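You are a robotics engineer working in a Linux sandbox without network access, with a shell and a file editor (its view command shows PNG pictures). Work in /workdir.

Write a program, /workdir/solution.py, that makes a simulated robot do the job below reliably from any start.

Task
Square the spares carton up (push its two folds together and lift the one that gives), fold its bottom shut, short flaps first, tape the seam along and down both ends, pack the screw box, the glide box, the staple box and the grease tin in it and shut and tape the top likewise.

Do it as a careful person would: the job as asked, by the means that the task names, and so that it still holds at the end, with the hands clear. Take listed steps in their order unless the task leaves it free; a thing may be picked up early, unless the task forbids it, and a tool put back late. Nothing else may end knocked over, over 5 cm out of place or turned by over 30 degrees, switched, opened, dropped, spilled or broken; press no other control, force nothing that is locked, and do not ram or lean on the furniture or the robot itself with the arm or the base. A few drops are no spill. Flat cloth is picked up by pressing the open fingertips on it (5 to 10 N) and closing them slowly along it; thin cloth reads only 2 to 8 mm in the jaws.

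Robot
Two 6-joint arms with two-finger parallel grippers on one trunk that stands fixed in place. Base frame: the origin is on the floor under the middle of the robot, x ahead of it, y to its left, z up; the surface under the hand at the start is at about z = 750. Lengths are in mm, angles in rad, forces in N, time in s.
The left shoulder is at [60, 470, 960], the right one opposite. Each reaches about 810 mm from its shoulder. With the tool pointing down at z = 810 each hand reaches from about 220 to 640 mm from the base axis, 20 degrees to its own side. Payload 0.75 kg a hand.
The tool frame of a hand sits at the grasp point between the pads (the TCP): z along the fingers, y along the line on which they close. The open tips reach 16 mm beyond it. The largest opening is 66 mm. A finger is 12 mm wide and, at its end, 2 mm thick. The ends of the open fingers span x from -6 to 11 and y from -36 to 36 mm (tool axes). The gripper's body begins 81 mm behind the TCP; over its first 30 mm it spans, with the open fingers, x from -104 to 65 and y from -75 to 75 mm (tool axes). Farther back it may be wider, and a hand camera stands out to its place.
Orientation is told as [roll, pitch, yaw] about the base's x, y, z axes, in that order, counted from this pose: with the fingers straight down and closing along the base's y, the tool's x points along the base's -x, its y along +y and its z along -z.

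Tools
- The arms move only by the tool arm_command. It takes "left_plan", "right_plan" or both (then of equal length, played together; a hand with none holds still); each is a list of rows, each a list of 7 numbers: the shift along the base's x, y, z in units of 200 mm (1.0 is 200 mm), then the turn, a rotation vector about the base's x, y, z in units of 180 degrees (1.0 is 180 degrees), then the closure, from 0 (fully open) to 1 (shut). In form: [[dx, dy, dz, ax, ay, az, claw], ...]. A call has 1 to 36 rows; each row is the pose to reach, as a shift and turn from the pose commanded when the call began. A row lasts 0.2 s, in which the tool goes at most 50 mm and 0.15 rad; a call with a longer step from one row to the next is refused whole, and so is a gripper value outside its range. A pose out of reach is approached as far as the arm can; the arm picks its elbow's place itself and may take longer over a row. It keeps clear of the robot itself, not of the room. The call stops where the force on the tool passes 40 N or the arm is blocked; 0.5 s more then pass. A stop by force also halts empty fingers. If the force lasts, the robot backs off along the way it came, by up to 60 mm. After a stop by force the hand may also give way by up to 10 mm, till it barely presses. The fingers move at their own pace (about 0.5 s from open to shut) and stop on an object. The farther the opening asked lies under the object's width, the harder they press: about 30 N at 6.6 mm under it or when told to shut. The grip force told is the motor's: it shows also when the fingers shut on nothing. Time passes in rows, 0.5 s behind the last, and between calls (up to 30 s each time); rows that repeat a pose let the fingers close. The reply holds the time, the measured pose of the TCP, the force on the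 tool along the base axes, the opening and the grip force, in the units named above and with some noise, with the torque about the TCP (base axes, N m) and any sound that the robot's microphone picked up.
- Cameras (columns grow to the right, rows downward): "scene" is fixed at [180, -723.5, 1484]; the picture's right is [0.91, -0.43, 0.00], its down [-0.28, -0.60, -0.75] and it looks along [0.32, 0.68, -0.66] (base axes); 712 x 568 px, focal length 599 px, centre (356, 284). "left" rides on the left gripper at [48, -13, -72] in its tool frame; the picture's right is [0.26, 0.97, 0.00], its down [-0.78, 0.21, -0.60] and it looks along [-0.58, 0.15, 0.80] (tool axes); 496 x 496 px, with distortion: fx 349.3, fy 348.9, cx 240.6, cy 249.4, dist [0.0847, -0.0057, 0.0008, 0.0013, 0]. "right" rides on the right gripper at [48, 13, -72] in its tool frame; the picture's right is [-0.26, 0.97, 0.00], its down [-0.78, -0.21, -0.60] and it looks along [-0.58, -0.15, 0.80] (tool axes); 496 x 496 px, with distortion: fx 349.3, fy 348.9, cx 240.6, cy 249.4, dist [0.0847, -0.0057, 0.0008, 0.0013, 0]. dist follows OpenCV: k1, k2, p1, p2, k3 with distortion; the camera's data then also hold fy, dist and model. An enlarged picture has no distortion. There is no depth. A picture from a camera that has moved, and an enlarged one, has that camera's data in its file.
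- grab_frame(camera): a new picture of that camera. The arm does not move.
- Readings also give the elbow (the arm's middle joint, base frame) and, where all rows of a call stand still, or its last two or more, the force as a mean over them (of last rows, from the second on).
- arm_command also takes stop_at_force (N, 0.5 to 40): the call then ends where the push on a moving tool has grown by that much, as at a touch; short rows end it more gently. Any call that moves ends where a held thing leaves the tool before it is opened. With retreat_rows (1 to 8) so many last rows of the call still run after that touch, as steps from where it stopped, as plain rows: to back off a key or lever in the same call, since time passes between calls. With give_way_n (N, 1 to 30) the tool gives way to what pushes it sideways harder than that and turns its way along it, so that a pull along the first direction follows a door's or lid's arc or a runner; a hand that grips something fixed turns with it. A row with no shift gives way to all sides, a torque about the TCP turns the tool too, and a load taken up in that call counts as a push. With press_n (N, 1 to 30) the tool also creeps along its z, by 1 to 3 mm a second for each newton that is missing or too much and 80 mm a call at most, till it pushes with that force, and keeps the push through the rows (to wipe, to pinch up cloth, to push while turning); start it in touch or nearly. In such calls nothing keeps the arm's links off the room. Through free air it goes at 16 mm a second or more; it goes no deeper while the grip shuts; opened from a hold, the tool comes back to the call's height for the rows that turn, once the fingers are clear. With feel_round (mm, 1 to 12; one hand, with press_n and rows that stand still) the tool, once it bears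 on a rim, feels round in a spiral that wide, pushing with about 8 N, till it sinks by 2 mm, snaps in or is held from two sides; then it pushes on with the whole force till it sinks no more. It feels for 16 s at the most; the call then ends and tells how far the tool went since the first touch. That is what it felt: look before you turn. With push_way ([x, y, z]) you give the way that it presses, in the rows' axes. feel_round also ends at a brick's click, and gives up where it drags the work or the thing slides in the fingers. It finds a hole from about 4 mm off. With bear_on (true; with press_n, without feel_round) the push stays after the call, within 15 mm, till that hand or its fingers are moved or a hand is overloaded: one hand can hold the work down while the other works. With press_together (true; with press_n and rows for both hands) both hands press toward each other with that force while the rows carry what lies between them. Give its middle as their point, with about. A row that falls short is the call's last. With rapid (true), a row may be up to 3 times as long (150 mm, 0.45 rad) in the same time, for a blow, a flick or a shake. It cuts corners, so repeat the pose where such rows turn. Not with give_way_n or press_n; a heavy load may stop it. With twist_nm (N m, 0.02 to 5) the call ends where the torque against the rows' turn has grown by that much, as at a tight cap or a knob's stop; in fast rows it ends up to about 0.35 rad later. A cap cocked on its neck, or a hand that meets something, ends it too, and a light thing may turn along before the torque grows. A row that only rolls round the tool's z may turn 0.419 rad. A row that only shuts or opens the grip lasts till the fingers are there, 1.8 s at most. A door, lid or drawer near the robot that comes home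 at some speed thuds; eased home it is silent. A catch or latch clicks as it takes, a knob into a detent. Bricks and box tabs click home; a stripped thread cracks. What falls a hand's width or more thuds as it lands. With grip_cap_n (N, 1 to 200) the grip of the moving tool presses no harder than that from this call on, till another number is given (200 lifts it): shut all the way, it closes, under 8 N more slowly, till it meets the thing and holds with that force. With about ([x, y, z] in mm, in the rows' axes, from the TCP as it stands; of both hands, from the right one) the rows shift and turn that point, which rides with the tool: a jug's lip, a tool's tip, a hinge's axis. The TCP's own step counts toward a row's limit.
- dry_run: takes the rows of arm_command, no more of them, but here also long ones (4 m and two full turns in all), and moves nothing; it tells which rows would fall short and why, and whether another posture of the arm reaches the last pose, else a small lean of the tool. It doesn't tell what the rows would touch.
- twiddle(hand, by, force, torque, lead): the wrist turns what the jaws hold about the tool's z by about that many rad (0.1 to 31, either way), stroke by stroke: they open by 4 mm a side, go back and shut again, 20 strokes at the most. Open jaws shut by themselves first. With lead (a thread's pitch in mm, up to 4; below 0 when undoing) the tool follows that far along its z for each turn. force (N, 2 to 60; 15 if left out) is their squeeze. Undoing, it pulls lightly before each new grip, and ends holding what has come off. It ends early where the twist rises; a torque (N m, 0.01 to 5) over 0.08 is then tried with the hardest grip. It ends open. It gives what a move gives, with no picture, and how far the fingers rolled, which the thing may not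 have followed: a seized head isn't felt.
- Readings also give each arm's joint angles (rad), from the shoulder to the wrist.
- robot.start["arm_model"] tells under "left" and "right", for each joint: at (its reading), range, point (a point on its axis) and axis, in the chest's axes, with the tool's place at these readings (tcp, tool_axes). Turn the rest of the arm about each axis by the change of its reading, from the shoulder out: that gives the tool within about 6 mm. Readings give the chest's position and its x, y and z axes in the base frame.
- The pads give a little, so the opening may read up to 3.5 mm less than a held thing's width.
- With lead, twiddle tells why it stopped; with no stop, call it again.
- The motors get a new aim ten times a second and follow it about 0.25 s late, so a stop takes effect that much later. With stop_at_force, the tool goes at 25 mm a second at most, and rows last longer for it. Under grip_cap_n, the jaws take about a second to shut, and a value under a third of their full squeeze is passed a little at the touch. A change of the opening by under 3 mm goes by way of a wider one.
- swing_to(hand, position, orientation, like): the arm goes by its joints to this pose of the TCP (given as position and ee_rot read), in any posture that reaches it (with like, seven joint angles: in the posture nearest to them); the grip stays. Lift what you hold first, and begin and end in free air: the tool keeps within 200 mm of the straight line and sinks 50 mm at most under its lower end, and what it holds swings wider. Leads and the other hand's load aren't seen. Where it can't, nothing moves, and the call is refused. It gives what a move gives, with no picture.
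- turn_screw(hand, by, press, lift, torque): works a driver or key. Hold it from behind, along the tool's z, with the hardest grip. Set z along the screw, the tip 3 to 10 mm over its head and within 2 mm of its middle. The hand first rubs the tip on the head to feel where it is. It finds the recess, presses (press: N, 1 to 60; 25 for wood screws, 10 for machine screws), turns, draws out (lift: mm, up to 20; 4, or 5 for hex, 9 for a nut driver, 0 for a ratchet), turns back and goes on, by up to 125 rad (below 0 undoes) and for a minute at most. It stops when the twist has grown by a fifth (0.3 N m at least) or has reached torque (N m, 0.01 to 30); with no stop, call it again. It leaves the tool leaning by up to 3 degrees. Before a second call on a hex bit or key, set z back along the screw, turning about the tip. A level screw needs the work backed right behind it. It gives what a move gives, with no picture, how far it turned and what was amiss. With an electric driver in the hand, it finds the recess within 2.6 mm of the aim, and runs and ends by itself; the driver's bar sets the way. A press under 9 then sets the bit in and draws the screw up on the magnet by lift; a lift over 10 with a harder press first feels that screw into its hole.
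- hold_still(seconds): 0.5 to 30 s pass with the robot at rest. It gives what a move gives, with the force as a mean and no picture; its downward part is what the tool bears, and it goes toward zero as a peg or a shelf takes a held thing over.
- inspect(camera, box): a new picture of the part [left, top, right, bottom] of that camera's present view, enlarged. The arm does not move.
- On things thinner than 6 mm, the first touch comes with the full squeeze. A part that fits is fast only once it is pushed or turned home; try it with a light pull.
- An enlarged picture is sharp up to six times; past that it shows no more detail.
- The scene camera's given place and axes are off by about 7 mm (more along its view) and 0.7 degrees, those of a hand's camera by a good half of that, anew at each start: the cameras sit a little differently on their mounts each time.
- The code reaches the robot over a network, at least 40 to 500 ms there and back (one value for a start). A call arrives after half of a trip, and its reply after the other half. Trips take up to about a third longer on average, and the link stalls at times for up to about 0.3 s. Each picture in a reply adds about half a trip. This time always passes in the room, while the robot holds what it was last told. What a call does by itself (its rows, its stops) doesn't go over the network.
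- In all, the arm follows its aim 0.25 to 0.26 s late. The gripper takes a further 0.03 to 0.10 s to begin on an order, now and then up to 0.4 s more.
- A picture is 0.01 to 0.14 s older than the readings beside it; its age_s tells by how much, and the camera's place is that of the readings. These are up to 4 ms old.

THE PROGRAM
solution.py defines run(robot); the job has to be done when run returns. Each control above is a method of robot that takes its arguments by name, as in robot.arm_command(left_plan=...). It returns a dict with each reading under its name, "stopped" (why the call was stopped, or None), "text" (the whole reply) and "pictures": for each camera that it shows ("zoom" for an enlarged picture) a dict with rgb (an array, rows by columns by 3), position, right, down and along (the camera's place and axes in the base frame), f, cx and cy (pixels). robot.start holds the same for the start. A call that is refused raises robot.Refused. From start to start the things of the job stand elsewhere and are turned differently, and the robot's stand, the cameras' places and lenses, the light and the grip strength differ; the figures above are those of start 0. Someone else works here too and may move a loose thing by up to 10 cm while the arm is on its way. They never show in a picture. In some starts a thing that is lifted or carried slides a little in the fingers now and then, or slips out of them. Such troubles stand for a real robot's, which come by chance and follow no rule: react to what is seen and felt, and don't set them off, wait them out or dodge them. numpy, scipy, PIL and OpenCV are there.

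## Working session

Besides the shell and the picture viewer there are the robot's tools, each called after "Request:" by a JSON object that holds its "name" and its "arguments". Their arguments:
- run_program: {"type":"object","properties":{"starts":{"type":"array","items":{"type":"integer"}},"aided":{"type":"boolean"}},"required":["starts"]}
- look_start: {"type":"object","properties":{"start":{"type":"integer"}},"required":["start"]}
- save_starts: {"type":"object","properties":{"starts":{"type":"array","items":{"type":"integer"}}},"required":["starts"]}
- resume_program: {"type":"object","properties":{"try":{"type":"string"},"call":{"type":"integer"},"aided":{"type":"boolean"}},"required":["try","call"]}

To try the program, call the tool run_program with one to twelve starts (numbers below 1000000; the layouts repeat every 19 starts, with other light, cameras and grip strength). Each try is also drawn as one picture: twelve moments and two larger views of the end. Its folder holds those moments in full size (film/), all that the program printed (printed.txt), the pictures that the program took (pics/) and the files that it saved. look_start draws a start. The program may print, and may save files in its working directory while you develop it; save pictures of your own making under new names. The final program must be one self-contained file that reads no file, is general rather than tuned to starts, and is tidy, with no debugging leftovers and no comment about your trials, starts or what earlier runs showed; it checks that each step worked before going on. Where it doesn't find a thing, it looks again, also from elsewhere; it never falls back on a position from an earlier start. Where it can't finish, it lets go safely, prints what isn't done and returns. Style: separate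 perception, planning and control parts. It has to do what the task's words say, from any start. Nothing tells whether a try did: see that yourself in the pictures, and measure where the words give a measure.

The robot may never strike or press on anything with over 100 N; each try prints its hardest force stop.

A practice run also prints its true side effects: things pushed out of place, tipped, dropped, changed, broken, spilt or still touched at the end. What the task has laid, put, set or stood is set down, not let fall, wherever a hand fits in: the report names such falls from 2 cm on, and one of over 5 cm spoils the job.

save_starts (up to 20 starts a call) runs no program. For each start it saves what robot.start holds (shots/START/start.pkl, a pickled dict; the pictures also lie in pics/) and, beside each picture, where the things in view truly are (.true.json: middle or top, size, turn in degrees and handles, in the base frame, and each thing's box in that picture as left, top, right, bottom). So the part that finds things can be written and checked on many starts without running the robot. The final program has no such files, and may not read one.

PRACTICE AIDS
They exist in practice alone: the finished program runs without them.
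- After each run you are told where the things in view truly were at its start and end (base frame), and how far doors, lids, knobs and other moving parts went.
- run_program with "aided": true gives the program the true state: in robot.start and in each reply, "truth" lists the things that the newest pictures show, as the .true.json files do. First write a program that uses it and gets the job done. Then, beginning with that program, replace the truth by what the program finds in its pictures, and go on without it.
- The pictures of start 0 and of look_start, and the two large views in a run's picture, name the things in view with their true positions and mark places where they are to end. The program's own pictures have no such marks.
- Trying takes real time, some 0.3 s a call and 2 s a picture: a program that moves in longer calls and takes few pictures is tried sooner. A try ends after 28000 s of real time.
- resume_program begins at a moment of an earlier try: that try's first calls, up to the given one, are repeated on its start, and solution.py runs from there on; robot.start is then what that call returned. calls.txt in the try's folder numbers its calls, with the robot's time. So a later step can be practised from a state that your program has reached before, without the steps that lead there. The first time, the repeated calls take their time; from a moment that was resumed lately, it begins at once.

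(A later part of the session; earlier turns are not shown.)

```bash
cd /workdir && cat src/f_plan.py
```

```text
# ======================================================================================
# Planning: hand poses for each step
# ======================================================================================

HAND_POINTS = np.array([(x, y, z) for x in (-33, 0, 38) for y in np.linspace(-75, 75, 9) for z in (-78, -103)]
                       + [(65, y, z) for y in (-25, 0, 25) for z in (-72, -95)]
                       + [(-108, y, z) for y in (-25, 25) for z in (-100, -143)]
                       + [(x, y, z) for x in (-35, 35) for y in (-35, 35) for z in (-140, -200, -240)], float)
FINGER_POINTS = np.array([(x, y, z) for x in (-6, 11) for y, z in ((-36, 16), (36, 16), (-42, -10), (42, -10))], float)


def clearance(pose, things, points=HAND_POINTS):
    """How far the hand's body keeps from these things."""
    gaps = [np.abs(thing.pose.inv() @ (pose @ points)) - thing.size / 2 for thing in things]
    return min([(np.linalg.norm(np.maximum(d, 0), axis=1) + np.minimum(d.max(1), 0)).min() for d in gaps], default=99)


class Folds:
    """The two fingertips at the folds of the flat carton, whose frame lies under the middle of its front wall.

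    The shut left hand leans away from its fold. The open right hand pushes with its far finger, and has the
    near one over the carton."""

    LEFT, RIGHT = -110.0, 260.0
    RIGHT_TIP = vec(3, -33, 16)

    def __init__(self, flat, things):
        self.flat, self.along, self.across = flat, flat.R[:, 0], flat.R[:, 1]
        self.floor = {'left': 0.0, 'right': 0.0}

        def cost(choice):
            self.lean, self.swing, self.line = choice
            pose = self.left(self.LEFT - 8, 2)
            return (400 * max(0, 0.1 - leeway('left', pose)) + max(0, 12 - clearance(pose, things))
                    + 0.2 * self.lean + 0.1 * self.swing - 0.03 * self.line)

        choices = [(lean, swing, line) for lean in (20, 24, 28, 32) for swing in (0, 12, 25) for line in (0, -15, -30)]
        self.lean, self.swing, self.line = min(choices, key=cost)

    @property
    def left_tip(self):
        return vec(9 if self.swing else 3, -2, 16)

    def left(self, a, z, more_lean=0):
        R = turn(Z, self.swing) @ turn(self.across, -self.lean - more_lean) @ aim(-Z, -self.along)
        return tool_with(self.left_tip, self.flat @ (a, self.line, z + self.floor['left']), R)

    def right(self, a, z, lean=22):
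        R = turn(self.across, lean) @ aim(-Z, -self.along)
        return tool_with(self.RIGHT_TIP, self.flat @ (a, self.line, z + self.floor['right']), R)

    def corner(self, angle, push, press=0.0, rise=0.0):
        """The right fingertip in the upper right corner when the end walls stand at this angle, pushing left and down."""
        share = np.clip((angle - 40) / 38, 0, 1)
        pose = self.right(LENGTH / 2 + WIDTH * cos(angle), CARD + WIDTH * sin(angle) - 1.5 * share + rise, 22 - 16 * share)
        return pushing('right', pose, -push * self.along - press * Z, self.RIGHT_TIP)

    def span(self, left, right):
        """The line from the left fingertip to the right one, in the carton's axes."""
        return (right @ self.RIGHT_TIP - left @ self.left_tip) @ self.flat.R


class Clasp:
    """Both open hands with their fingertips on the carton's end walls, wrists flipped.

    The hands stand out from the walls toward the slant: 0 is up, and below 0 toward the robot."""

    EDGE, LEAN = vec(-3, 0, 16), 32

    def __init__(self, slant, spot):
        self.outward, self.spot = vec(0, sin(slant), cos(slant)), vec(0, *spot)

    def hand(self, side, gap=0):
        inward = -END[side] * X
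        R = aim(inward * cos(self.LEAN) - self.outward * sin(self.LEAN), np.cross(self.outward, inward))
        return tool_with(self.EDGE, self.spot - (LENGTH / 2 + CARD + gap) * inward, R)

    def hands(self, carton, gap=0):
        return [carton @ self.hand(side, gap) for side in SIDES]

    def pressing(self, carton, force):
        return [pushing(side, carton @ self.hand(side), -END[side] * force * carton.R[:, 0], self.EDGE) for side in SIDES]

    def hardship(self, carton, things):
        """Grows where the hands come near the table, these things or the ends of their reach."""
        return sum(300 * max(0, 0.2 - leeway(side, pose, True)) + max(0, 18 - clearance(pose, things))
                   + max(0, TABLE + 18 - (pose @ HAND_POINTS)[:, 2].min())
                   for gap in (0, 25) for side, pose in zip(SIDES, self.hands(carton, gap)))


class Bench:
    """The free strip of the table, known from where the flat carton lay."""

    WORK_YAW = -50

    def __init__(self, flat):
        self.middle = flat.p[0]
        self.work_x = np.clip(self.middle - 30, 330, 402)
        self.rolling = level(np.clip(self.middle + 25, 360, 400), -135, TABLE + 168, -92)

    def work_places(self, z):
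        """The seam points at the left shoulder: so the right arm can take the tape gun over both ends."""
        return [level(self.work_x, y, z, self.WORK_YAW) for y in (-150, -175, -200)]

    def resting_places(self, z):
        return [level(self.work_x, y, z, yaw) for yaw in (-70, -88) for y in (-140, -170, -200)]

    def is_work_place(self, box):
        return abs(box.p[0] - self.work_x) < 16 and -220 < box.p[1] < -125 and abs(box.yaw - self.WORK_YAW) < 6


class Carrying:
    """The way of the clasped carton to the best of some goals. With a place to roll at, its near side comes to the top."""

    def __init__(self, start, goals, things, rolling=None):
        self.start, self.rolling = start, rolling
        spot = (-15, 30) if abs(start.p[2] - MIDDLE['lying']) < 12 else (-25 if rolling else 0, 10)
        costs = {}
        for j, slant in enumerate((-45, -55, -35, -65) if rolling else (-35, -45, -25)):
            clasp = Clasp(slant, spot)
            first = clasp.hardship(start, things)
            for i, goal in enumerate(goals):
                costs[clasp, goal] = 2 * (i + j) + first + clasp.hardship(self.rolled(goal, 1), things)
        self.clasp, self.goal = min(costs, key=costs.get)
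        self.cost = costs[self.clasp, self.goal]
        self.end = self.rolled(self.goal, 1)

    def rolled(self, pose, share):
        return Pose(pose.p, pose.R @ turn(X, -90 * share)) if self.rolling else pose

    def over(self):
        height = self.rolling.p[2] if self.rolling else self.start.p[2] + 15
        first, last = (pose + (height - pose.p[2]) * Z for pose in (self.start, self.end))
        rolls = [self.rolled(self.rolling, share) for share in np.linspace(0, 1, 7)] if self.rolling else []
        corners = [self.start, first, *rolls, last]
        return [a.toward(b, share) for a, b in zip(corners, corners[1:])
                for share in np.linspace(0, 1, 2 + int(a.gap(b)[1] / 0.1 + a.gap(b)[0] / 60))[1:]]

    def down(self):
        return [self.over()[-1].toward(self.end, share) for share in (0.3, 0.6, 0.85, 1)]


def finger(box, side, at, lean, roll=0, tip=0, swing=0, tilt=0):
    """A fingertip over the standing carton, the hand leaning back over its own end.

    The place is given toward the hand's own end, toward its own long flap (left: far, right: near) and up from the
    walls' middle. Unrolled, the jaws close across the seam; tip picks the finger of open jaws."""
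    end = END[side]
    inward = -end * turn(Z, swing) @ box.R[:, 0]
    R = aim(inward * sin(lean) - Z * cos(lean), np.cross(Z, inward)) @ turn(Z, roll) @ turn(Y, -tilt)
    return tool_with((3, tip, 16), box @ (end * at[0], -end * at[1], at[2]), R)


def on_short_flap(box, side, a, z, lean, tip=33):
    """Jaws that close along the seam, with the inner fingertip, or the middle of both, at this place."""
    return finger(box, side, (a, -16, z), lean, 90, tip, 0, 12)


def on_long_flap(box, side, angle, radius=62):
    """The shut hand where it bends its long flap to this angle."""
    return finger(box, side, (-6 + max(angle, 0) / 6, 77 - radius * sin(angle), 50 + radius * cos(angle)), 50)


def gun_grip(slant):
    """The right hand on the gun's handle, in the gun's frame; the fingers slant toward the nose."""
    return Pose((-200, 33, -4), turn(Y, -slant) @ turn(Z, 180) @ TOOL_DOWN)


class Strip:
    """The way of the gun's roller: up the right end wall, along the seam and down the left end wall.

    A way point holds the roller's place along the seam and over the top, the gun's lean toward the right end,
    and the roller's push along the seam and upward. At each corner the roller eases off and clears the edge."""

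    TOP, WALL = 48 + CARD, LENGTH / 2 + CARD + 12
    PLAY = {1: vec(-3.5, -1, 9), -1: vec(12, -6.5, -9)}  # degrees by which the gun turns between the pads, either way

    UP = [(WALL, -54, 24, 0, 0), (WALL, -54, 24, -6.5, 0), (WALL, -20, 24, -6.5, 1), (WALL, 2, 24, -4, 1)]
    OVER = [UP[-1], (WALL, 28, 18, -1, 1), (108, 28, 2, -0.5, 0), (90, 18, -4, -0.5, 0)]
    FIRST_HALF = [OVER[-1], (78, 12, -9, -0.5, -9), (24, 12, -9, -0.5, -9)]
    SECOND_HALF = [FIRST_HALF[-1], (-88, 12, -9, -0.5, -9), (-100, 12, -9, -0.5, -6)]
    ROUND = [SECOND_HALF[-1], (-116, 20, -12, 0, 0), (-WALL - 14, 16, -50, 0, 0), (-WALL - 10, -12, -54, 0, 0), (-WALL, -18, -54, 6.5, 0)]
    DOWN = [ROUND[-1], (-WALL, -36, -54, 6.5, 0), (-WALL, -64, -54, 6.5, 0)]
    CUT = [DOWN[-1], (-WALL, -64, -42, 6, 0), (-WALL, -54, -32, 5, 0)]

    def __init__(self, box, hold):
        self.box, self.hold, self.lead = box, hold, np.zeros(3)

    def gun(self, a, z, lean):
        nose, back = vec(-sin(lean), 0, -cos(lean)), vec(cos(lean), 0, -sin(lean))
        return self.box @ Pose((a, 0, self.TOP + z), np.column_stack([nose, back, np.cross(nose, back)]))

    def bearing(self, a, z, lean, push=0.0, lift=0.0):
        """Where the hand is while the roller pushes. The gun is canted so that its handle stays against the hand."""
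        gun, force = self.gun(a, z, lean), self.box.R @ vec(push, 0, lift)
        gun = gun.turned(gun.R[:, 1], 1.5, gun.p)
        grip = gun @ self.hold.p
        torque = np.cross(gun.p - grip, force + 2.0 * Z) @ gun.R[:, 2] / 1000
        play = self.PLAY[1 if torque < 0 else -1]
        return gun.turned(gun.R @ play, -np.linalg.norm(play) * math.tanh(abs(torque) / 0.8), grip) @ self.hold

    def hand(self, a, z, lean, push=0.0, lift=0.0):
        pose = self.bearing(a, z, lean, push, lift) + self.box.R @ self.lead
        return pushing('right', pose, self.box.R @ vec(push, 0, lift), self.hold.inv().p)

    def steer(self, point, hand):
        """Leads the hand by what it has lagged at this way point, but for the way in which the roller presses."""
        roller = self.hold.inv().p
        lag = (self.bearing(*point) @ roller - hand @ roller) @ self.box.R
        self.lead = np.clip(self.lead + 0.7 * lag * (abs(point[3]) < 3, 1, abs(point[4]) < 3), -25, 25)

    def hands(self, way):
        way = np.array(way, float)
        return [self.hand(*point) for a, b in zip(way, way[1:])
                for point in np.linspace(a, b, 2 + int(np.linalg.norm((b - a) * (1, 1, 2.5, 4, 2)) / 8))[1:]]


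def viewpoint(side, mount, target, toward, distance, now):
    """A hand pose whose camera sees the target from this distance, looking about this way."""
    joints, best = posture(side, now), {}
    for tilt, azimuth in [(0, 0)] + [(t, a) for t in (12, 24) for a in range(0, 360, 60)]:
        axes = aim(toward, Y if abs(unit(toward)[1]) < 0.7 else X) @ turn(Z, azimuth) @ turn(X, tilt)
        for roll in range(0, 360, 20):
            pose = Pose(target - distance * axes[:, 2], axes @ turn(Z, roll)) @ mount.inv()
            best[pose] = (tilt + 300 * max(0, 0.25 - leeway(side, pose))
                          + 6 * np.linalg.norm((posture(side, pose) - joints) * (1, 1, 1, 1, 1, 0.5)))
    return min(best, key=best.get)


def inside_long_flap(box, side, angle):
    """The shut hand where it bends its long flap outward by this angle."""
    return finger(box, side, (-END[side] * 40, 72 + 60 * sin(angle), 48 + 60 * cos(angle)), 35)


def item_grip(item, slant=0):
    """The hand on the item's top, in the item's frame: the jaws close across it, the hand leans back along it."""
    return Pose((0, 0, item.size[2] / 2 - 1), turn(Y, slant) @ turn(Z, 180) @ TOOL_DOWN)


class Packing:
    """The left hand brings an item to the stand between the arms, and the right one from there into the carton.

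    The items make two stacks, which leave the right end free for its short flap to be bent in."""

    STAND = 831.0
    PLACES = {'glide box': (-70, 7.5, 15), 'screw box': (12, 6, 3), 'staple box': (-65, 62.5, 15), 'grease tin': (5, 41, 3)}

    def __init__(self, item):
        self.item = item
        self.along, self.floor, slant = self.PLACES[item.name]
        self.hold = item_grip(item, slant)
        self.on_stand = level(125, 0, self.STAND + item.size[2] / 2, -90)

    def pick(self, others):
        """The item's pose, turned to suit the left arm, and that hand's hold on it."""
        yaws = range(0, 360, 15) if self.item.name == 'grease tin' else (0, 180)
        costs = {}
        for yaw in yaws:
            for slant in (0, 12, -12, 24, -24):
                pose, hold = self.item.pose @ level(0, 0, 0, yaw), item_grip(self.item, slant)
                hands = [pose @ hold, pose @ hold + 60 * Z, self.left_on_stand() @ hold]
                costs[pose, hold] = (0.3 * abs(slant) + 3 * abs(posture('left', hands[0])[5])
                                     + sum(200 * max(0, 0.25 - leeway('left', hand)) for hand in hands)
                                     + max(0, 15 - clearance(hands[0], others)) + 3 * max(0, 8 - clearance(hands[0], others, FINGER_POINTS)))
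        return min(costs, key=costs.get)

    def left_on_stand(self):
        return self.on_stand @ level(0, 0, 0, 180)

    def in_carton(self, box):
        return level(*(box @ vec(self.along, 0, 0))[:2], TABLE + self.floor + self.item.size[2] / 2, box.yaw)
```

```bash
cd /workdir && cat src/g_job.py
```

```text
# ======================================================================================
# Control: the steps of the job
# ======================================================================================

class Job:
    def __init__(self, arms, sight):
        self.arms, self.sight = arms, sight

    def together(self, way, **options):
        """Moves both hands through these pairs of poses."""
        return self.arms.move(*zip(*way), **options)

    def feel_table(self, folds):
        """Finds the table beside each fold with the fingertip."""
        arms = self.arms
        arms.move(folds.left(folds.LEFT - 12, 22), folds.right(folds.RIGHT + 12, 22), step=25)
        height, felt = {'left': 7.5, 'right': 6.7}, {}
        for _ in range(7):
            goals = {'left': folds.left(folds.LEFT - 12, height['left']), 'right': folds.right(folds.RIGHT + 12, height['right'])}
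            arms.move(**{side: goals[side] for side in SIDES if side not in felt}, step=4, hold=1)
            for side in set(SIDES) - set(felt):
                held_up = arms.pose(side).p[2] - goals[side].p[2]
                if held_up > 2.5:
                    felt[side] = height[side] + held_up - (1.5 if side == 'left' else 0.7)
                height[side] -= 3
            if len(felt) == 2:
                folds.floor = felt
                log('floor', felt)  #D
                return
        raise Trouble('the table was not felt beside the carton')

    def lift_fold(self, folds, higher):
        """Pushes the folds together and lifts the right one. Tells whether the carton has begun to open."""
        arms, push = self.arms, 15.0
        arms.reach(folds.left(folds.LEFT - 14, 150), folds.right(folds.RIGHT + 14, 150), claw={'left': 1, 'right': 0})
        self.feel_table(folds)
        arms.move(folds.left(folds.LEFT - 12, 12), folds.right(folds.RIGHT + 12, 20), step=10)
        arms.track(folds.left(folds.LEFT - 7, 2.8), folds.right(folds.RIGHT + 7, 9 + higher), again=4, tol=0.9, gain=0.7, step=5)
        left, right = arms.command('left') + 7 * folds.along, arms.command('right') - 7 * folds.along

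        def pair(force, rise=0.0):
            shorter = WIDTH - math.sqrt(WIDTH ** 2 - rise ** 2)
            return (pushing('left', left, force * folds.along - force / 10 * Z, folds.left_tip),
                    pushing('right', right + rise * Z - shorter * folds.along, -force * folds.along, folds.RIGHT_TIP))

        arms.move(left, right, step=3)
        self.together([pair(force) for force in np.linspace(0, push, 7)], step=8, hold=2)
        dbg(self, folds, 'push')  #D
        flat = folds.span(arms.pose('left'), arms.pose('right'))
        rises = (3, 6, 9, 12, 16, 22, 30, 38, 46, 54, 62)
        self.together([pair(push, rise) for rise in rises], step=9, hold=1)
        lifted = folds.span(arms.pose('left'), arms.pose('right')) - flat
        expected = math.sqrt(max(WIDTH ** 2 - (lifted[2] + 5) ** 2, 0)) - WIDTH
        log('flat', r1(flat), 'lifted', r1(lifted), 'expected %.1f' % expected)  #D
        if flat[0] > folds.RIGHT - folds.LEFT - 12 and -8 < lifted[0] - expected < 4.5:
            return True
        self.together([pair(push, 30), pair(push, 8), pair(push / 2), pair(0)], step=9)
        self.together([(left - 15 * folds.along + rise * Z, right + 15 * folds.along + rise * Z) for rise in (5, 150)])
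        return False

    def overbend(self, folds):
        """Takes the end walls far past square, since they spring back."""
        arms = self.arms
        pushes = [(d, np.interp(d, (28, 70), (13, 4.5))) for d in range(30, 80, 4)]
        self.together([(pushing('left', folds.left(folds.LEFT, 3, max(0, d - 40) / 4), push * folds.along, folds.left_tip),
                        folds.corner(d, push)) for d, push in pushes], step=10)
        dbg(self, folds, '78')  #D
        arms.go('right', [folds.corner(78, 5, press) for press in (6, 11, 15)], step=4, hold=1)
        dbg(self, folds, 'press')  #D
        arms.go('left', [folds.left(folds.LEFT - 20, 40, 10), folds.left(folds.LEFT - 150, 230, 10)])
        arms.go('right', [folds.corner(d, np.interp(d, (90, 115), (5, 2)), np.interp(d, (100, 125), (15, 6))) for d in range(81, 136, 3)], step=10, hold=2)
        dbg(self, folds, '135')  #D
        arms.go('right', [folds.corner(d, 0, 0, 141 - d) for d in range(135, 85, -9)], step=14)

    def carry(self, way):
        """Clasps the carton by its end walls and sets it down elsewhere, or rolled over by a quarter."""
        arms, clasp, start, force = self.arms, way.clasp, way.start, 12.0
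        for side, pose in zip(SIDES, clasp.hands(start, 50)):
            arms.swing(side, pose + 110 * Z, flipped=True)
        self.together([[pose + 40 * Z for pose in clasp.hands(start, 30)], clasp.hands(start, 18)], claw={'left': 0, 'right': 0})
        arms.track(*clasp.hands(start, 8), again=1, step=10)
        tips(arms, start, 'near')  #D
        self.together([clasp.pressing(start, f) for f in np.linspace(0, force, 6)], step=8, hold=1)
        tips(arms, start, 'pressed')  #D
        self.together([clasp.pressing(pose, force) for pose in way.over()], step=24, twist=0.09)
        self.together([clasp.pressing(pose, force) for pose in way.down()], step=12, hold=1)
        end = way.end
        tips(arms, end, 'down')  #D
        self.together([clasp.pressing(end, f) for f in np.linspace(force, 0, 4)] + [clasp.hands(end, 25)], step=10)
        self.together([[pose + 110 * Z for pose in clasp.hands(end, 50)]])

    def fold_short_flaps(self, box):
        """Pushes each short flap down inside and pinches it toward its wall, so that it springs back to level."""
        arms = self.arms
        for side in SIDES:
            arms.swing(side, on_short_flap(box, side, 160, 170, 32))
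        arms.move(claw={'left': 0, 'right': 0})
        way = [(135, 108, 30), (100, 106, 28), (70, 92, 24), (66, 60, 18), (66, 8, 15)]
        arms.track(*([on_short_flap(box, side, *point) for point in way] for side in SIDES), step=14)
        look(self, box, 'short', 33)  #D
        arms.move(*(on_short_flap(box, side, 107, 0, 14, 0) for side in SIDES), step=8, claw={'left': 0.72, 'right': 0.72}, hold=3)
        look(self, box, 'pinch')  #D
        arms.move(*(on_short_flap(box, side, 72, 25, 15) for side in SIDES), step=10, claw={'left': 0, 'right': 0})
        arms.move(*([on_short_flap(box, side, 72, 75, 24), on_short_flap(box, side, 85, 150, 34)] for side in SIDES), step=30)
        look(self, box, 'up')  #D

    def fold_long_flaps(self, box):
        """Bends both long flaps in at once, so that the pushes cancel."""
        arms = self.arms
        arms.reach(*(on_long_flap(box, side, -26) + 60 * Z for side in SIDES), claw={'left': 1, 'right': 1})
        arms.track(*(on_long_flap(box, side, -22) for side in SIDES), again=1)
        for top in (35, 70, 105):
            arms.move(*([on_long_flap(box, side, angle) for angle in range(top - 35, top + 1, 7)] for side in SIDES), step=10, hold=1)
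            look(self, box, 'long')  #D
        arms.move(*(finger(box, side, (25, 30, 130), 50) for side in SIDES), step=20, hold=1)
        look(self, box, 'off')  #D

    def take_gun(self, gun):
        """Grips the handle lightly and lifts it about the nose, till the handle's end bears on the hand."""
        arms, grip = self.arms, gun @ gun_grip(8)
        arms.swing('right', grip + 130 * Z)
        arms.go('right', grip + 45 * Z, claw={'right': 0})
        arms.track(right=[grip + 15 * Z, grip], step=12, again=1)
        arms.grip('right', 1, hold=5, grip_cap_n=12)
        note(arms, 'grip', ['right'])  #D
        held, nose = arms.command('right'), gun @ vec(0, 0, -29)
        way = [Pose(held.turned(gun.R[:, 1], angle, nose).p, held.R) for angle in (15, 30, 45)]
        arms.go('right', way + [way[-1] + 50 * Z], step=15, hold=3)
        arms.grip('right', 1, hold=3, grip_cap_n=200)
        note(arms, 'firm', ['right'])  #D

    def hold_down(self, pose, claw, force):
        """The left fingertips come down on the long flaps and bear on them."""
        arms = self.arms
        arms.reach(left=pose + 85 * Z, claw={'left': claw})
        arms.track(left=[pose + 60 * Z, pose + 25 * Z], step=14, free=Z)
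        arms.go('left', [pushing('left', pose, -f * Z, (3, 0, 16)) for f in (force / 3, force)], step=12, hold=1)

    def tape(self, strip):
        arms = self.arms

        def roll(way):
            ok = arms.go('right', strip.hands(way), step=12)
            strip.steer(way[-1], arms.pose('right'))
            tlog(self, strip, way[-1])  #D

        for off in (25, 10):
            roll([(strip.WALL + off + 8, *strip.UP[0][1:]), (strip.WALL + off, *strip.UP[0][1:])])
        roll(strip.UP[:2])
        roll(strip.UP[1:])
        roll(strip.OVER)
        roll(strip.FIRST_HALF[:2])
        roll(strip.FIRST_HALF[1:])
        arms.go('left', arms.pose('left') + 40 * Z, step=15)
        self.hold_down(finger(strip.box, 'left', (60, 57, strip.TOP), 48, swing=-60), 0.4, 18)
        roll(strip.SECOND_HALF[:2])
        roll(strip.SECOND_HALF[1:])
        roll(strip.ROUND[:-1])
        roll(strip.ROUND[-2:])
        roll(strip.DOWN[:2])
        roll(strip.DOWN[1:])
        roll(strip.CUT[:2])
        roll(strip.CUT[1:])
        roll([strip.CUT[-1], (-strip.WALL - 30, -50, -30, 0, 0)])

    def put_gun(self, gun, hold):
        """Sets the nose down where it lay, and lowers the handle about it."""
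        arms, grip = self.arms, gun @ gun_grip(8)
        nose = gun @ vec(0, 0, -29)
        slant = math.degrees(math.atan2(hold.R[0, 2], -hold.R[2, 2]))
        way = [Pose((gun @ hold).turned(gun.R[:, 1], angle, nose).p, grip.R) for angle in np.linspace(slant - 8, 0, 6)]
        arms.reach(right=way[0] + 180 * Z)
        arms.track(right=[way[0] + 60 * Z, way[0] + 12 * Z], step=20)
        glog(self, hold)  #D
        arms.go('right', way[0], step=6)
        glog(self, hold)  #D
        arms.grip('right', 1, hold=2, grip_cap_n=12)
        arms.go('right', way[1:-1] + [Pose(way[-1].p, grip.R)], step=12, hold=1)
        glog(self, hold)  #D
        arms.grip('right', 0.3, hold=2, grip_cap_n=200)
        arms.go('right', arms.command('right') + 130 * Z, claw={'right': 0})

    def splay_long_flaps(self, box):
        """Bends both long flaps outward, so that the hand fits between them."""
        arms = self.arms
        for side in SIDES:
            arms.swing(side, inside_long_flap(box, side, -16) + 90 * Z)
        arms.move(claw={'left': 1, 'right': 1})
        arms.track(*([inside_long_flap(box, side, -16) + rise * Z for rise in (35, 0)] for side in SIDES))
        look(self, box, 'in')  #D
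        arms.move(*([inside_long_flap(box, side, angle) for angle in range(-8, 57, 8)] for side in SIDES), step=10, hold=1)
        look(self, box, 'out')  #D
        arms.move(*([inside_long_flap(box, side, 20), inside_long_flap(box, side, 0) + 110 * Z] for side in SIDES), step=20)

    def take(self, side, hand):
        arms = self.arms
        arms.reach(**{side: hand + 90 * Z}, claw={side: 0})
        arms.track(**{side: [hand + 45 * Z, hand + 24 * Z]}, again=1, tol=1.5, step=20)
        arms.track(**{side: hand}, step=12)
        note(arms, 'take', [side])  #D
        arms.grip(side, 1, hold=2)
        arms.go(side, hand + 90 * Z, step=20)
        note(arms, 'taken', [side])  #D

    def set_down(self, side, way):
        arms = self.arms
        arms.track(**{side: way[:-1]}, step=20)
        arms.go(side, arms.command(side) + (way[-1].p - way[-2].p) - 1.0 * Z, step=6, hold=1)
        note(arms, 'set', [side])  #D
        arms.grip(side, 0, hold=1)

    def fetch(self, plan, others):
        arms = self.arms
        pose, hold = plan.pick(others)
        self.take('left', pose @ hold)
        there = plan.left_on_stand() @ hold
        arms.go('left', arms.command('left') + (960 - arms.command('left').p[2]) * Z)
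        arms.reach(left=there + 90 * Z)
        self.set_down('left', [there + 40 * Z, there + 10 * Z, there])
        arms.go('left', [there + 60 * Z, there + vec(100, 250, 130)])

    def stow(self, plan, box):
        arms = self.arms
        self.take('right', plan.on_stand @ plan.hold)
        there, room = plan.in_carton(box) @ plan.hold, 14 * box.R[:, 0]
        arms.go('right', arms.command('right') + (1020 - arms.command('right').p[2]) * Z)
        arms.reach(right=there + room + (1020 - there.p[2]) * Z)
        self.set_down('right', [there + room + (985 - there.p[2]) * Z, there + room + (930 - there.p[2]) * Z, there + room + 40 * Z, there + 12 * Z, there])
        look(self, box, 'stowed')  #D
        arms.go('right', [there + 30 * Z, there + room + (1020 - there.p[2]) * Z], step=25)
```

```bash
cd /workdir && cat dev/dbg.py dev/t.py dev/x1.py dev/x_tape.py; cat b.sh l.sh v.sh lib.py; ls runs/066*; cat runs/066*/log.txt | head -60
```

```text
import pickle
LOG = open('log.txt', 'w')
def log(*a):
    print(*a, file=LOG, flush=True)
def r1(v):
    return np.round(np.asarray(v, float), 1).tolist()
def r0(v):
    return ','.join('%d' % round(x) for x in v)
def note(A, tag, sides=SIDES):
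    r = A.last
    s = '%s t=%.0f' % (tag, r['t'])
    for h in sides:
        m, c = A.pose(h), A.command(h)
        s += ' | %s p=%s e=%s a=%.1f F=%s o=%.1f' % (h[0], r0(m.p), r0(m.p - c.p), np.degrees(m.gap(c)[1]), r0(A.force(h)), A.opening(h))
    log(s)
TRUTH = {}
def snap(A, tag='', cam='scene', box=None):
    pic = A.look(cam, box); r = Ear.last
    snap.n = getattr(snap, 'n', 0) + 1
    cv2.imwrite('v%02d_%s.jpg' % (snap.n, tag), pic.rgb[:, :, ::-1], [1, 92])
    now = {t['name'].replace('spares carton ', ''): t for t in r.get('truth', [])}
    s = ' '.join('%s=%.0f' % (''.join(w[0] for w in n.split()), t['now']) for n, t in sorted(now.items()) if 'now' in t and (abs(t['now']) > 4 and 'flap' in n or n == 'left wall'))
    for n in ('spares carton', 'red tape gun'):
        if n in now: s += ' | %s %s y%d t%s' % (n[-3:], r0(now[n]['centre']), now[n]['yaw'], now[n]['tilt'])
    log('  snap', snap.n, tag, s)
    return pic
def around(A, p, r):
    c = around.cam; u, v = c.project(p); k = c.focal[0] * r / np.linalg.norm(p - c.eye.p)
    return [max(0, u - k), max(0, v - k * .8), min(712, u + k), min(568, v + k * .8)]
def begin(robot, errors=None):
    E = Ear(robot); E.start = dict(robot.start)
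    if 'left_position' not in E.start: E.start.update(robot.hold_still(seconds=.5))
    if 'left' not in E.start.get('pictures', {}) or 'right' not in E.start['pictures']:
        E.start['pictures'] = {s: robot.grab_frame(camera=s)['pictures'][s] for s in SIDES}
    A = Ear.A = Arms(E)
    Ear.take(robot.start)
    if errors is not None:
        A.calibration.errors = np.array(errors)
    pickle.dump(E.start, open('start.pkl', 'wb'))
    A.claw = {s: 0.0 if A.opening(s) > 60 else 1.0 for s in SIDES}
    around.cam = A.look('scene')
    return A
class Ear:
    def __init__(self, robot): self.r = robot; self.start = robot.start; self.Refused = robot.Refused
    @staticmethod
    def take(r): TRUTH.update({t['name'].replace('spares carton ', ''): t for t in r.get('truth', [])})
    def __getattr__(self, name):
        f = getattr(self.r, name)
        def call(**k):
            out = Ear.last = f(**k); Ear.take(out)
            rec = {a: b for a, b in out.items() if a != 'text'}
            if 'pictures' in rec: rec['pictures'] = {n: {**p, 'rgb': cv2.imencode('.png', p['rgb'])[1]} for n, p in rec['pictures'].items()}
            with open('rec.pkl', 'ab') as fh:
                pickle.dump((name, k, rec, {s: (c.p, c.R) for s, c in Ear.A.sent.items()}, Ear.A.calibration.errors), fh)
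            for l in out['text'].split('\n'):
                if l.startswith('heard'): log('      ~', '%.1f' % out['t'], l)
            if out.get('stopped'): log('      ! stopped', str(out['stopped'])[:90])
            if any('out of reach' in key for key in out): log('      ! out of reach')
            return out
        return call
def flat_truth():
    c = TRUTH['spares carton']; return level(*c['centre'][:2], TABLE, c['yaw'])
def box_truth():
    c = TRUTH['spares carton']; a = turn(Z, c['yaw']) @ X
    lw = TRUTH['left wall']; d = vec(*lw['centre']) - vec(*c['centre'])
    if d @ a > 0: a = -a
    n = np.cross(Z, a); n *= np.sign(n @ d)
    t = lw['now']
    p = vec(*c['centre']) + 76.75 * (n * sin(t) + a * cos(t))
    return Pose(p, np.column_stack([a, np.cross(Z, a), Z]))
def kpose(K): return '%s yaw %.0f' % (r0(K.p), K.yaw)
def calibrated(robot):
    A = begin(robot); pics, doubt = survey(A); log('CAL %.2f' % doubt, np.round(A.calibration.errors, 5).tolist()); around.cam = pics[-1]
    return A
def tips(A, K, tag):
    log('   ', tag, 't=%.0f' % A.last['t'], [r0(K.inv() @ (A.pose(s) @ vec(-3, 0, 16))) for s in SIDES], [r0(A.force(s) @ K.R) for s in SIDES])
def things_truth():
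    return [Thing(n, level(*TRUTH[n]['centre'], TRUTH[n]['yaw']), TRUTH[n]['size']) for n in ('screw box', 'glide box', 'staple box', 'grease tin') if n in TRUTH]
def tube_truth(A):
    snap(A, 'look'); now = {t['name'].replace('spares carton ', ''): t for t in Ear.last['truth']}
    if 'left wall' in now and 'right wall' in now:
        l, r = (vec(*now[n]['centre']) for n in ('left wall', 'right wall')); K = level(*(l + r) / 2, bearing(r - l))
    else:
        c, b = TRUTH['spares carton'], TRUTH['back wall']; K = level(*(vec(*c['centre']) + vec(*b['centre'])) / 2, wrap(c['yaw'] + 70, 180) - 70)
    log('   tube', kpose(K)); return K
def dbg(J, F, tag):
    A = J.arms; snap(A, tag, box=around(A, F.flat @ vec(20, 0, 60), 290))
    log('     tips', r0(F.flat.inv() @ (A.pose('left') @ F.left_tip)), r0(F.flat.inv() @ (A.pose('right') @ F.RIGHT_TIP)), 'F', r0(A.force('left') @ F.flat.R), r0(A.force('right') @ F.flat.R))
def look(J, K, tag, y=0, cam='scene'):
    A = J.arms; snap(A, tag, cam, box=around(A, K.p + vec(0, 0, 50), 220) if cam == 'scene' else None)
    log('     tips', [r0(K.inv() @ (A.pose(s) @ vec(3, y, 16))) for s in SIDES], 'F', [r0(A.force(s) @ K.R) for s in SIDES], 'o', r0([A.opening(s) for s in SIDES]))
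def goals(x0, z): return [level(np.clip(x0 - 15, 335, 410) - dx, y, z, yaw) for y in (-140, -165, -190, -215) for dx, yaw in ((0, -90), (15, -82))]
def squared(A, J):
    for higher in (0, -1.2, 1.2, 0):
        F = Folds(flat_truth(), things_truth())
        if J.lift_fold(F, higher): break
        snap(A, 'fail')
    else: raise Trouble('flat')
    J.overbend(F); return tube_truth(A)
CALS = {3: [-0.03116, 6e-05, 0.00137, 0.04718, 0.04098, 0.00616, -1.45747, -1.02282, -2.85704, -0.00068, -0.00227, -0.00126, 0.0111, 0.00426, -0.00264, 0.00238, -0.01788, 0.07342, 5.67014, -2.41342, 2.3945, -0.00521, 0.00018, -0.00081, 2.65512, 4.87017, 13.06769, -0.00502, -0.0165, -0.0008],
 6: [-0.01697, -0.01125, 0.00333, 0.01628, 0.02305, 0.00437, -1.47577, 3.15749, -13.33942, 0.00111, 0.00178, 0.00183, 0.02615, -0.00311, -0.00659, -0.04821, -0.01874, -0.04166, -3.50786, 0.54028, -0.70083, 0.00373, -0.00176, -0.00063, 1.90778, -0.66462, 1.40949, -0.01146, -0.00186, -0.01072]}
FLAT = {3: level(350, -94, 750, -89), 6: level(429, -200, 750, -90)}
def gun_truth():
    g = TRUTH['red tape gun']; return level(*g['centre'], g['yaw']) @ Pose((141.5, -50.5, 0))
def true_gun(G):
    g = TRUTH['red tape gun']
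    def make(x): return Pose(G.p + x[:3], spin(x[3:] / 100) @ G.R)
    def res(x):
        T = make(x); yaw = math.radians(g['yaw'])
        return np.r_[T @ vec(-141.5, 50.5, 0) - g['centre'], T @ vec(-234.5, 33, 0) - g['handles'][0], math.degrees(math.acos(T.R[2, 2])) - g['tilt'],
                     57 * (T.R[1, 0] * math.cos(yaw) - T.R[0, 0] * math.sin(yaw)), x[3:] * .03]
    return make(least_squares(res, np.zeros(6)).x)
def tlog(J, S, s):
    A, K = J.arms, S.box; snap(A, 'tape', box=around(A, K.p + vec(0, 0, 50), 230))
    G = A.pose('right') @ S.hold.inv(); T = K.inv() @ true_gun(G); z = T.R[:, 2]; top = vec(0, 0, 51.5)
    log('     want %s lead %s read %s TRUE %s' % (r0(s), r0(S.lead), r0(K.inv() @ G.p - top), r0(T.p - top)), 'lean %.0f yaw %.1f tilt %.1f' % (math.degrees(math.atan2(-T.R[0, 0], -T.R[2, 0])), math.degrees(math.asin(z[0])), math.degrees(math.asin(z[2]))),
        'F', r0(A.force('right') @ K.R), 'M', r1(A.last['right_moment'] @ G.R), 'slip', r0(np.degrees(rotvec(G.R.T @ K.R @ T.R))), 'left', r0(K.inv() @ (A.pose('left') @ vec(3, 0, 16)) - top), r0(A.force('left') @ K.R))
def view(A, side, target, toward, distance, tag='view'):
    P = viewpoint(side, A.calibration.mount[side], target, toward, distance, A.command(side)); log('   view', r0(P.p), r1(posture(side, P)))
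    A.swing(side, P); return snap(A, tag, side)
def resync(A):
    for s in SIDES: A.swing(s, A.pose(s), A.flipped[s])
def hold_truth(A):
    snap(A, 'gun'); H = gun_grip(48); H2 = true_gun(A.pose('right') @ H.inv()).inv() @ A.pose('right'); log('H', r1(H2.p), r1(np.degrees(rotvec((H2 @ H.inv()).R)))); return H2
def glog(J, H):
    A = J.arms; snap(A, 'gun', 'right'); note(A, 'put', ['right']); T = true_gun(A.pose('right') @ H.inv()); log('    gun', r0(T.p), r0(np.degrees(rotvec(T.R))), 'hold', r0((T.inv() @ A.pose('right')).p))
def item_truth(n):
    t = TRUTH[n]; size, yaw = list(t['size']), t['yaw']
    if size[1] > size[0]: size, yaw = [size[1], size[0], size[2]], yaw + 90
    return Thing(n, level(*t['centre'], yaw), size)
def run(robot):
    A = begin(robot, CALS[3]); J = Job(A, None); resync(A)
    B = Bench(FLAT[3]); K = tube_truth(A); K.p[2] = 799
    J.carry(Carrying(K, B.work_places(799), things_truth())); K = tube_truth(A)
    J.splay_long_flaps(K); K = tube_truth(A)
    view(A, 'left', vec(384, 304, 780), -Z, 330)
    left = {n: item_truth(n) for n in Packing.PLACES}; log({n: t.size for n, t in left.items()})
    for n in Packing.PLACES:
        P = Packing(left.pop(n)); J.fetch(P, list(left.values())); snap(A, 'stand'); log(TRUTH[n]['centre'], TRUTH[n]['yaw'])
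        J.stow(P, K); K = tube_truth(A); log(n, r0(K.inv() @ vec(*TRUTH[n]['centre'])), TRUTH[n]['yaw'], TRUTH[n]['tilt'])
    view(A, 'right', K.p, -Z, 330)
def run(robot):
    A = begin(robot, CALS[3]); J = Job(A, None); resync(A); A.claw["right"] = 1
    K = tube_truth(A); S = Strip(K, hold_truth(A))
    J.hold_down(finger(K, 'left', (25, 0, S.TOP), 44), 0, 16)
    S.box = tube_truth(A)
    J.tape(S)
    A.move(A.pose('left') + 100 * Z, A.pose('right') + 130 * Z); snap(A, 'end', box=around(A, K.p + vec(0, 0, 50), 200))
    A.reach(right=S.hand(120, 80, 0), claw={'left': 0}); view(A, 'left', K @ vec(-113, 0, 10), K.R @ vec(1, 0, -0.9), 230)
    J.put_gun(level(408, -530, 779, 1) @ Pose((141.5, -50.5, 0)), S.hold); view(A, 'right', vec(410, -540, 780), -Z, 400)
    B = Bench(FLAT[3]); K = tube_truth(A)
    J.carry(Carrying(K, B.resting_places(828.5)[::-1], things_truth(), B.rolling)); K = tube_truth(A)
    J.carry(Carrying(K, B.resting_places(799), things_truth(), B.rolling)); K = tube_truth(A)
#!/bin/bash
cd /workdir; cat src/*.py dev/dbg.py "$@" > solution.py; python3 -m py_compile solution.py
#!/bin/bash
# l.sh [lines] : logs of the last run, all starts
cd /workdir; n=$(ls runs | tail -1 | cut -d_ -f1); for d in runs/${n}_*; do echo "== $d $(tail -1 $d/calls.txt | cut -c1-30)"; grep -v '^CAL' $d/log.txt | tail -n ${1:-999} | cut -c1-${W:-170}; tail -n 4 $d/printed.txt | cut -c1-200; done; date
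#!/bin/bash
# v.sh cols height [glob] : log and sheet of the last run
cd /workdir; d=${D:-$(ls -d runs/* | tail -1)}; echo $d; cat $d/log.txt | cut -c1-${W:-330}; tail -n 8 $d/printed.txt | cut -c1-300
rm -f view/a.png; f=$(ls $d/${3:-v*}.jpg 2>/dev/null); [ -n "$f" ] && python3 sheet.py ${1:-4} ${2:-380} $f; date
import os; os.environ['OMP_NUM_THREADS']=os.environ['OPENBLAS_NUM_THREADS']='1'
import glob,pickle,json,time,sys
for f in sorted(glob.glob('/workdir/src/*.py')): exec(compile(open(f).read(),f,'exec'))
np.set_printoptions(precision=2,suppress=True,linewidth=200)
def trace(side, ways, show=True, n=8, flipped=False):
    q0=None; worst=9; fast=0
    for i,(a,b) in enumerate(zip(ways[:1]+ways[:-1],ways)):
        for s in np.linspace(0,1,n+1)[1:]:
            P=a.toward(b,s); q=posture(side,P,flipped)
            if q0 is not None: fast=max(fast,np.abs(q-q0).max())
            q0=q; worst=min(worst,leeway(side,P,flipped))
        if show: print(i,P.p.round(),round(stretch(side,P)),q)
    return round(worst,2),round(fast,2)
def grid(ims,cols,h=None,out='/workdir/view/a.png'):
    h=h or ims[0].shape[0]; ims=[cv2.resize(i,(int(i.shape[1]*h/i.shape[0]),h),interpolation=cv2.INTER_AREA if i.shape[0]>h else cv2.INTER_CUBIC) for i in ims]
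    rows=[np.hstack(ims[i:i+cols]) for i in range(0,len(ims),cols)]; W=max(r.shape[1] for r in rows)
    cv2.imwrite(out,np.vstack([np.pad(r,((0,0),(0,W-r.shape[1]),(0,0))) for r in rows])[:,:,::-1])
def records(run):
    out=[]; fh=open(glob.glob(f'/workdir/runs/{run}*/rec.pkl')[0],'rb')
    while True:
        try: out.append(pickle.load(fh))
        except EOFError: return out
def pictures(run):
    out=[]; R=records(run); C=Calibration(pickle.load(open(glob.glob(f'/workdir/runs/{run}*/start.pkl')[0],'rb'))); C.errors=R[-1][4]
    flip={}
    for name,k,r,sent,err in R:
        if 'left_joint angles' in r: flip={s:joint_angles(r,s)[4]<0 for s in SIDES}
        for n,p in r.get('pictures',{}).items():
            P=Picture({**p,'rgb':cv2.imdecode(p['rgb'],1)},k['camera'],flip.get(k['camera'],False)); P.hand=None; P.eye=C.eye(P); P.reply=r; P.cal=C
            P.truth={t['name'].replace('spares carton ', ''): t for t in r.get('truth', [])}; out.append(P)
    return out
calls.txt
film
film.png
log.txt
pics
printed.txt
rec.pkl
solution.py
start.pkl
v01_look.jpg
v02_look.jpg
v03_in.jpg
v04_out.jpg
v05_look.jpg
v06_view.jpg
v07_stand.jpg
v08_stowed.jpg
v09_look.jpg
v10_stand.jpg
v11_stowed.jpg
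v12_look.jpg
v13_stand.jpg
v14_stowed.jpg
v15_look.jpg
v16_stand.jpg
v17_stowed.jpg
v18_look.jpg
v19_view.jpg
  snap 1 look bbf=90 fbf=90 lbf=90 lw=89 | ton 401,-115,800 y-71 t90 | gun 408,-536,779 y0 t0
   tube 329,-142,800 yaw -71
      ! out of reach
      ! out of reach
    near t=408 ['-144,0,45', '135,-1,25'] ['-8,1,5', '1,0,4']
      ! out of reach
    pressed t=409 ['-142,1,45', '132,-1,22'] ['-8,0,5', '2,0,4']
      ! out of reach
      ! out of reach
    down t=411 ['-129,47,47', '92,-24,30'] ['-7,4,6', '-4,-6,4']
      ! out of reach
  snap 2 look bbf=90 fbf=90 lbf=90 lw=89 | ton 399,-98,800 y-66 t90
   tube 329,-130,800 yaw -66
  snap 3 in bbf=90 fbf=90 lbf=90 lw=89 | ton 399,-98,800 y-66 t90
     tips ['-41,55,106', '-40,-56,104'] F ['2,0,3', '0,1,4'] o 0,0
  snap 4 out bbf=90 btf=-46 fbf=90 ftf=-32 lbf=90 lw=89 | ton 396,-107,800 y-68 t90
     tips ['-32,94,88', '-38,-114,88'] F ['-8,-6,8', '1,5,10'] o 0,0
  snap 5 look bbf=90 btf=-21 fbf=90 ftf=-14 lbf=90 lw=89 rbf=90 | ton 401,-99,800 y-69 t90
   tube 330,-128,800 yaw -69
   view 384,306,1022 [0.7, 0.3, 1.5, -0.5, 1.8, -1.1]
  snap 6 view bbf=90 btf=-21 ftf=-14 lbf=90 lw=89 | ton 401,-99,800 y-69 t90
{'glide box': array([70., 52., 55.]), 'screw box': array([75., 50., 35.]), 'staple box': array([80., 45., 28.]), 'grease tin': array([52., 52., 40.])}
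take t=442 | l p=359,239,807 e=-1,-1,0 a=0.4 F=1,-2,4 o=65.6
taken t=445 | l p=359,239,894 e=1,-1,-3 a=0.3 F=1,-1,-8 o=51.6
set t=453 | l p=125,-1,889 e=-1,1,2 a=0.5 F=0,-2,10 o=51.5
  snap 7 stand bbf=90 btf=-21 ftf=-14 lbf=90 lw=89 | ton 401,-99,800 y-69 t90
[127.0, 5.0, 860.0] 179.0
take t=465 | r p=124,1,885 e=-3,-2,-3 a=1.0 F=0,2,4 o=66.1
taken t=468 | r p=124,0,973 e=-1,0,-2 a=0.5 F=0,2,-7 o=51.6
set t=480 | r p=305,-63,810 e=0,-3,-4 a=0.6 F=0,1,3 o=51.6
  snap 8 stowed bbf=90 btf=-21 fbf=90 ftf=-14 lbf=90 lw=89 rbf=90 | ton 401,-99,800 y-69 t90
     tips ['-397,36,198', '-70,0,-7'] F ['3,1,0', '1,-2,3'] o 66,66
  snap 9 look bbf=90 btf=-21 fbf=90 ftf=-14 lbf=90 lw=89 | ton 401,-99,800 y-69 t90
   tube 330,-128,800 yaw -69
glide box -71,-1,-15 -160.0 0
take t=492 | l p=412,369,788 e=0,1,0 a=0.8 F=2,0,4 o=65.9
taken t=495 | l p=409,368,873 e=-2,-1,-4 a=0.5 F=1,0,-11 o=50.0
set t=506 | l p=125,1,865 e=-1,1,-4 a=0.8 F=0,-2,3 o=50.0
  snap 10 stand bbf=90 btf=-21 fbf=90 ftf=-14 lbf=90 lw=89 | ton 401,-99,800 y-69 t90
[127.0, 8.0, 850.0] 180.0
take t=519 | r p=124,-1,865 e=-1,-2,-1 a=0.6 F=0,1,4 o=66.0
taken t=522 | r p=126,1,950 e=1,1,-5 a=0.2 F=-1,3,-10 o=49.4
set t=534 | r p=334,-141,789 e=-2,-3,-4 a=1.1 F=-2,-3,3 o=49.4
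  snap 11 stowed bbf=90 btf=-21 fbf=90 ftf=-14 lbf=90 lw=89 rbf=90 | ton 401,-99,800 y-69 t90
     tips ['-396,37,178', '15,0,-28'] F ['3,0,-1', '-1,1,3'] o 66,66
  snap 12 look bbf=90 btf=-21 fbf=90 ftf=-14 lw=89 rbf=90 | ton 401,-99,800 y-69 t90
   tube 330,-128,800 yaw -69
screw box 6,-1,-27 -159.0 3
take t=546 | l p=324,336,780 e=-2,-1,0 a=0.6 F=1,-2,4 o=65.5
taken t=550 | l p=323,337,868 e=-1,1,-3 a=0.3 F=1,0,-9 o=44.7
set t=558 | l p=126,0,860 e=0,1,-1 a=0.8 F=0,-3,11 o=44.7
  snap 13 stand bbf=90 btf=-21 fbf=90 ftf=-14 lw=89 rbf=90 | ton 401,-99,800 y-69 t90
[128.0, 6.0, 847.0] 179.0
take t=571 | r p=125,2,860 e=0,-1,-2 a=0.6 F=0,2,4 o=65.6
taken t=574 | r p=125,0,945 e=0,0,-3 a=0.1 F=1,2,-8 o=44.4
set t=585 | r p=304,-68,838 e=-2,-3,-4 a=1.0 F=0,-1,3 o=44.4
  snap 14 stowed bbf=90 btf=-21 fbf=90 ftf=-14 lbf=90 lw=89 rbf=90 | ton 401,-99,800 y-69 t90
     tips ['-396,38,171', '-66,-2,21'] F ['3,1,-1', '-1,3,2'] o 66,66
  snap 15 look bbf=90 btf=-21 fbf=90 ftf=-14 lbf=90 lw=89 | ton 401,-99,800 y-69 t90
   tube 330,-128,800 yaw -69
```

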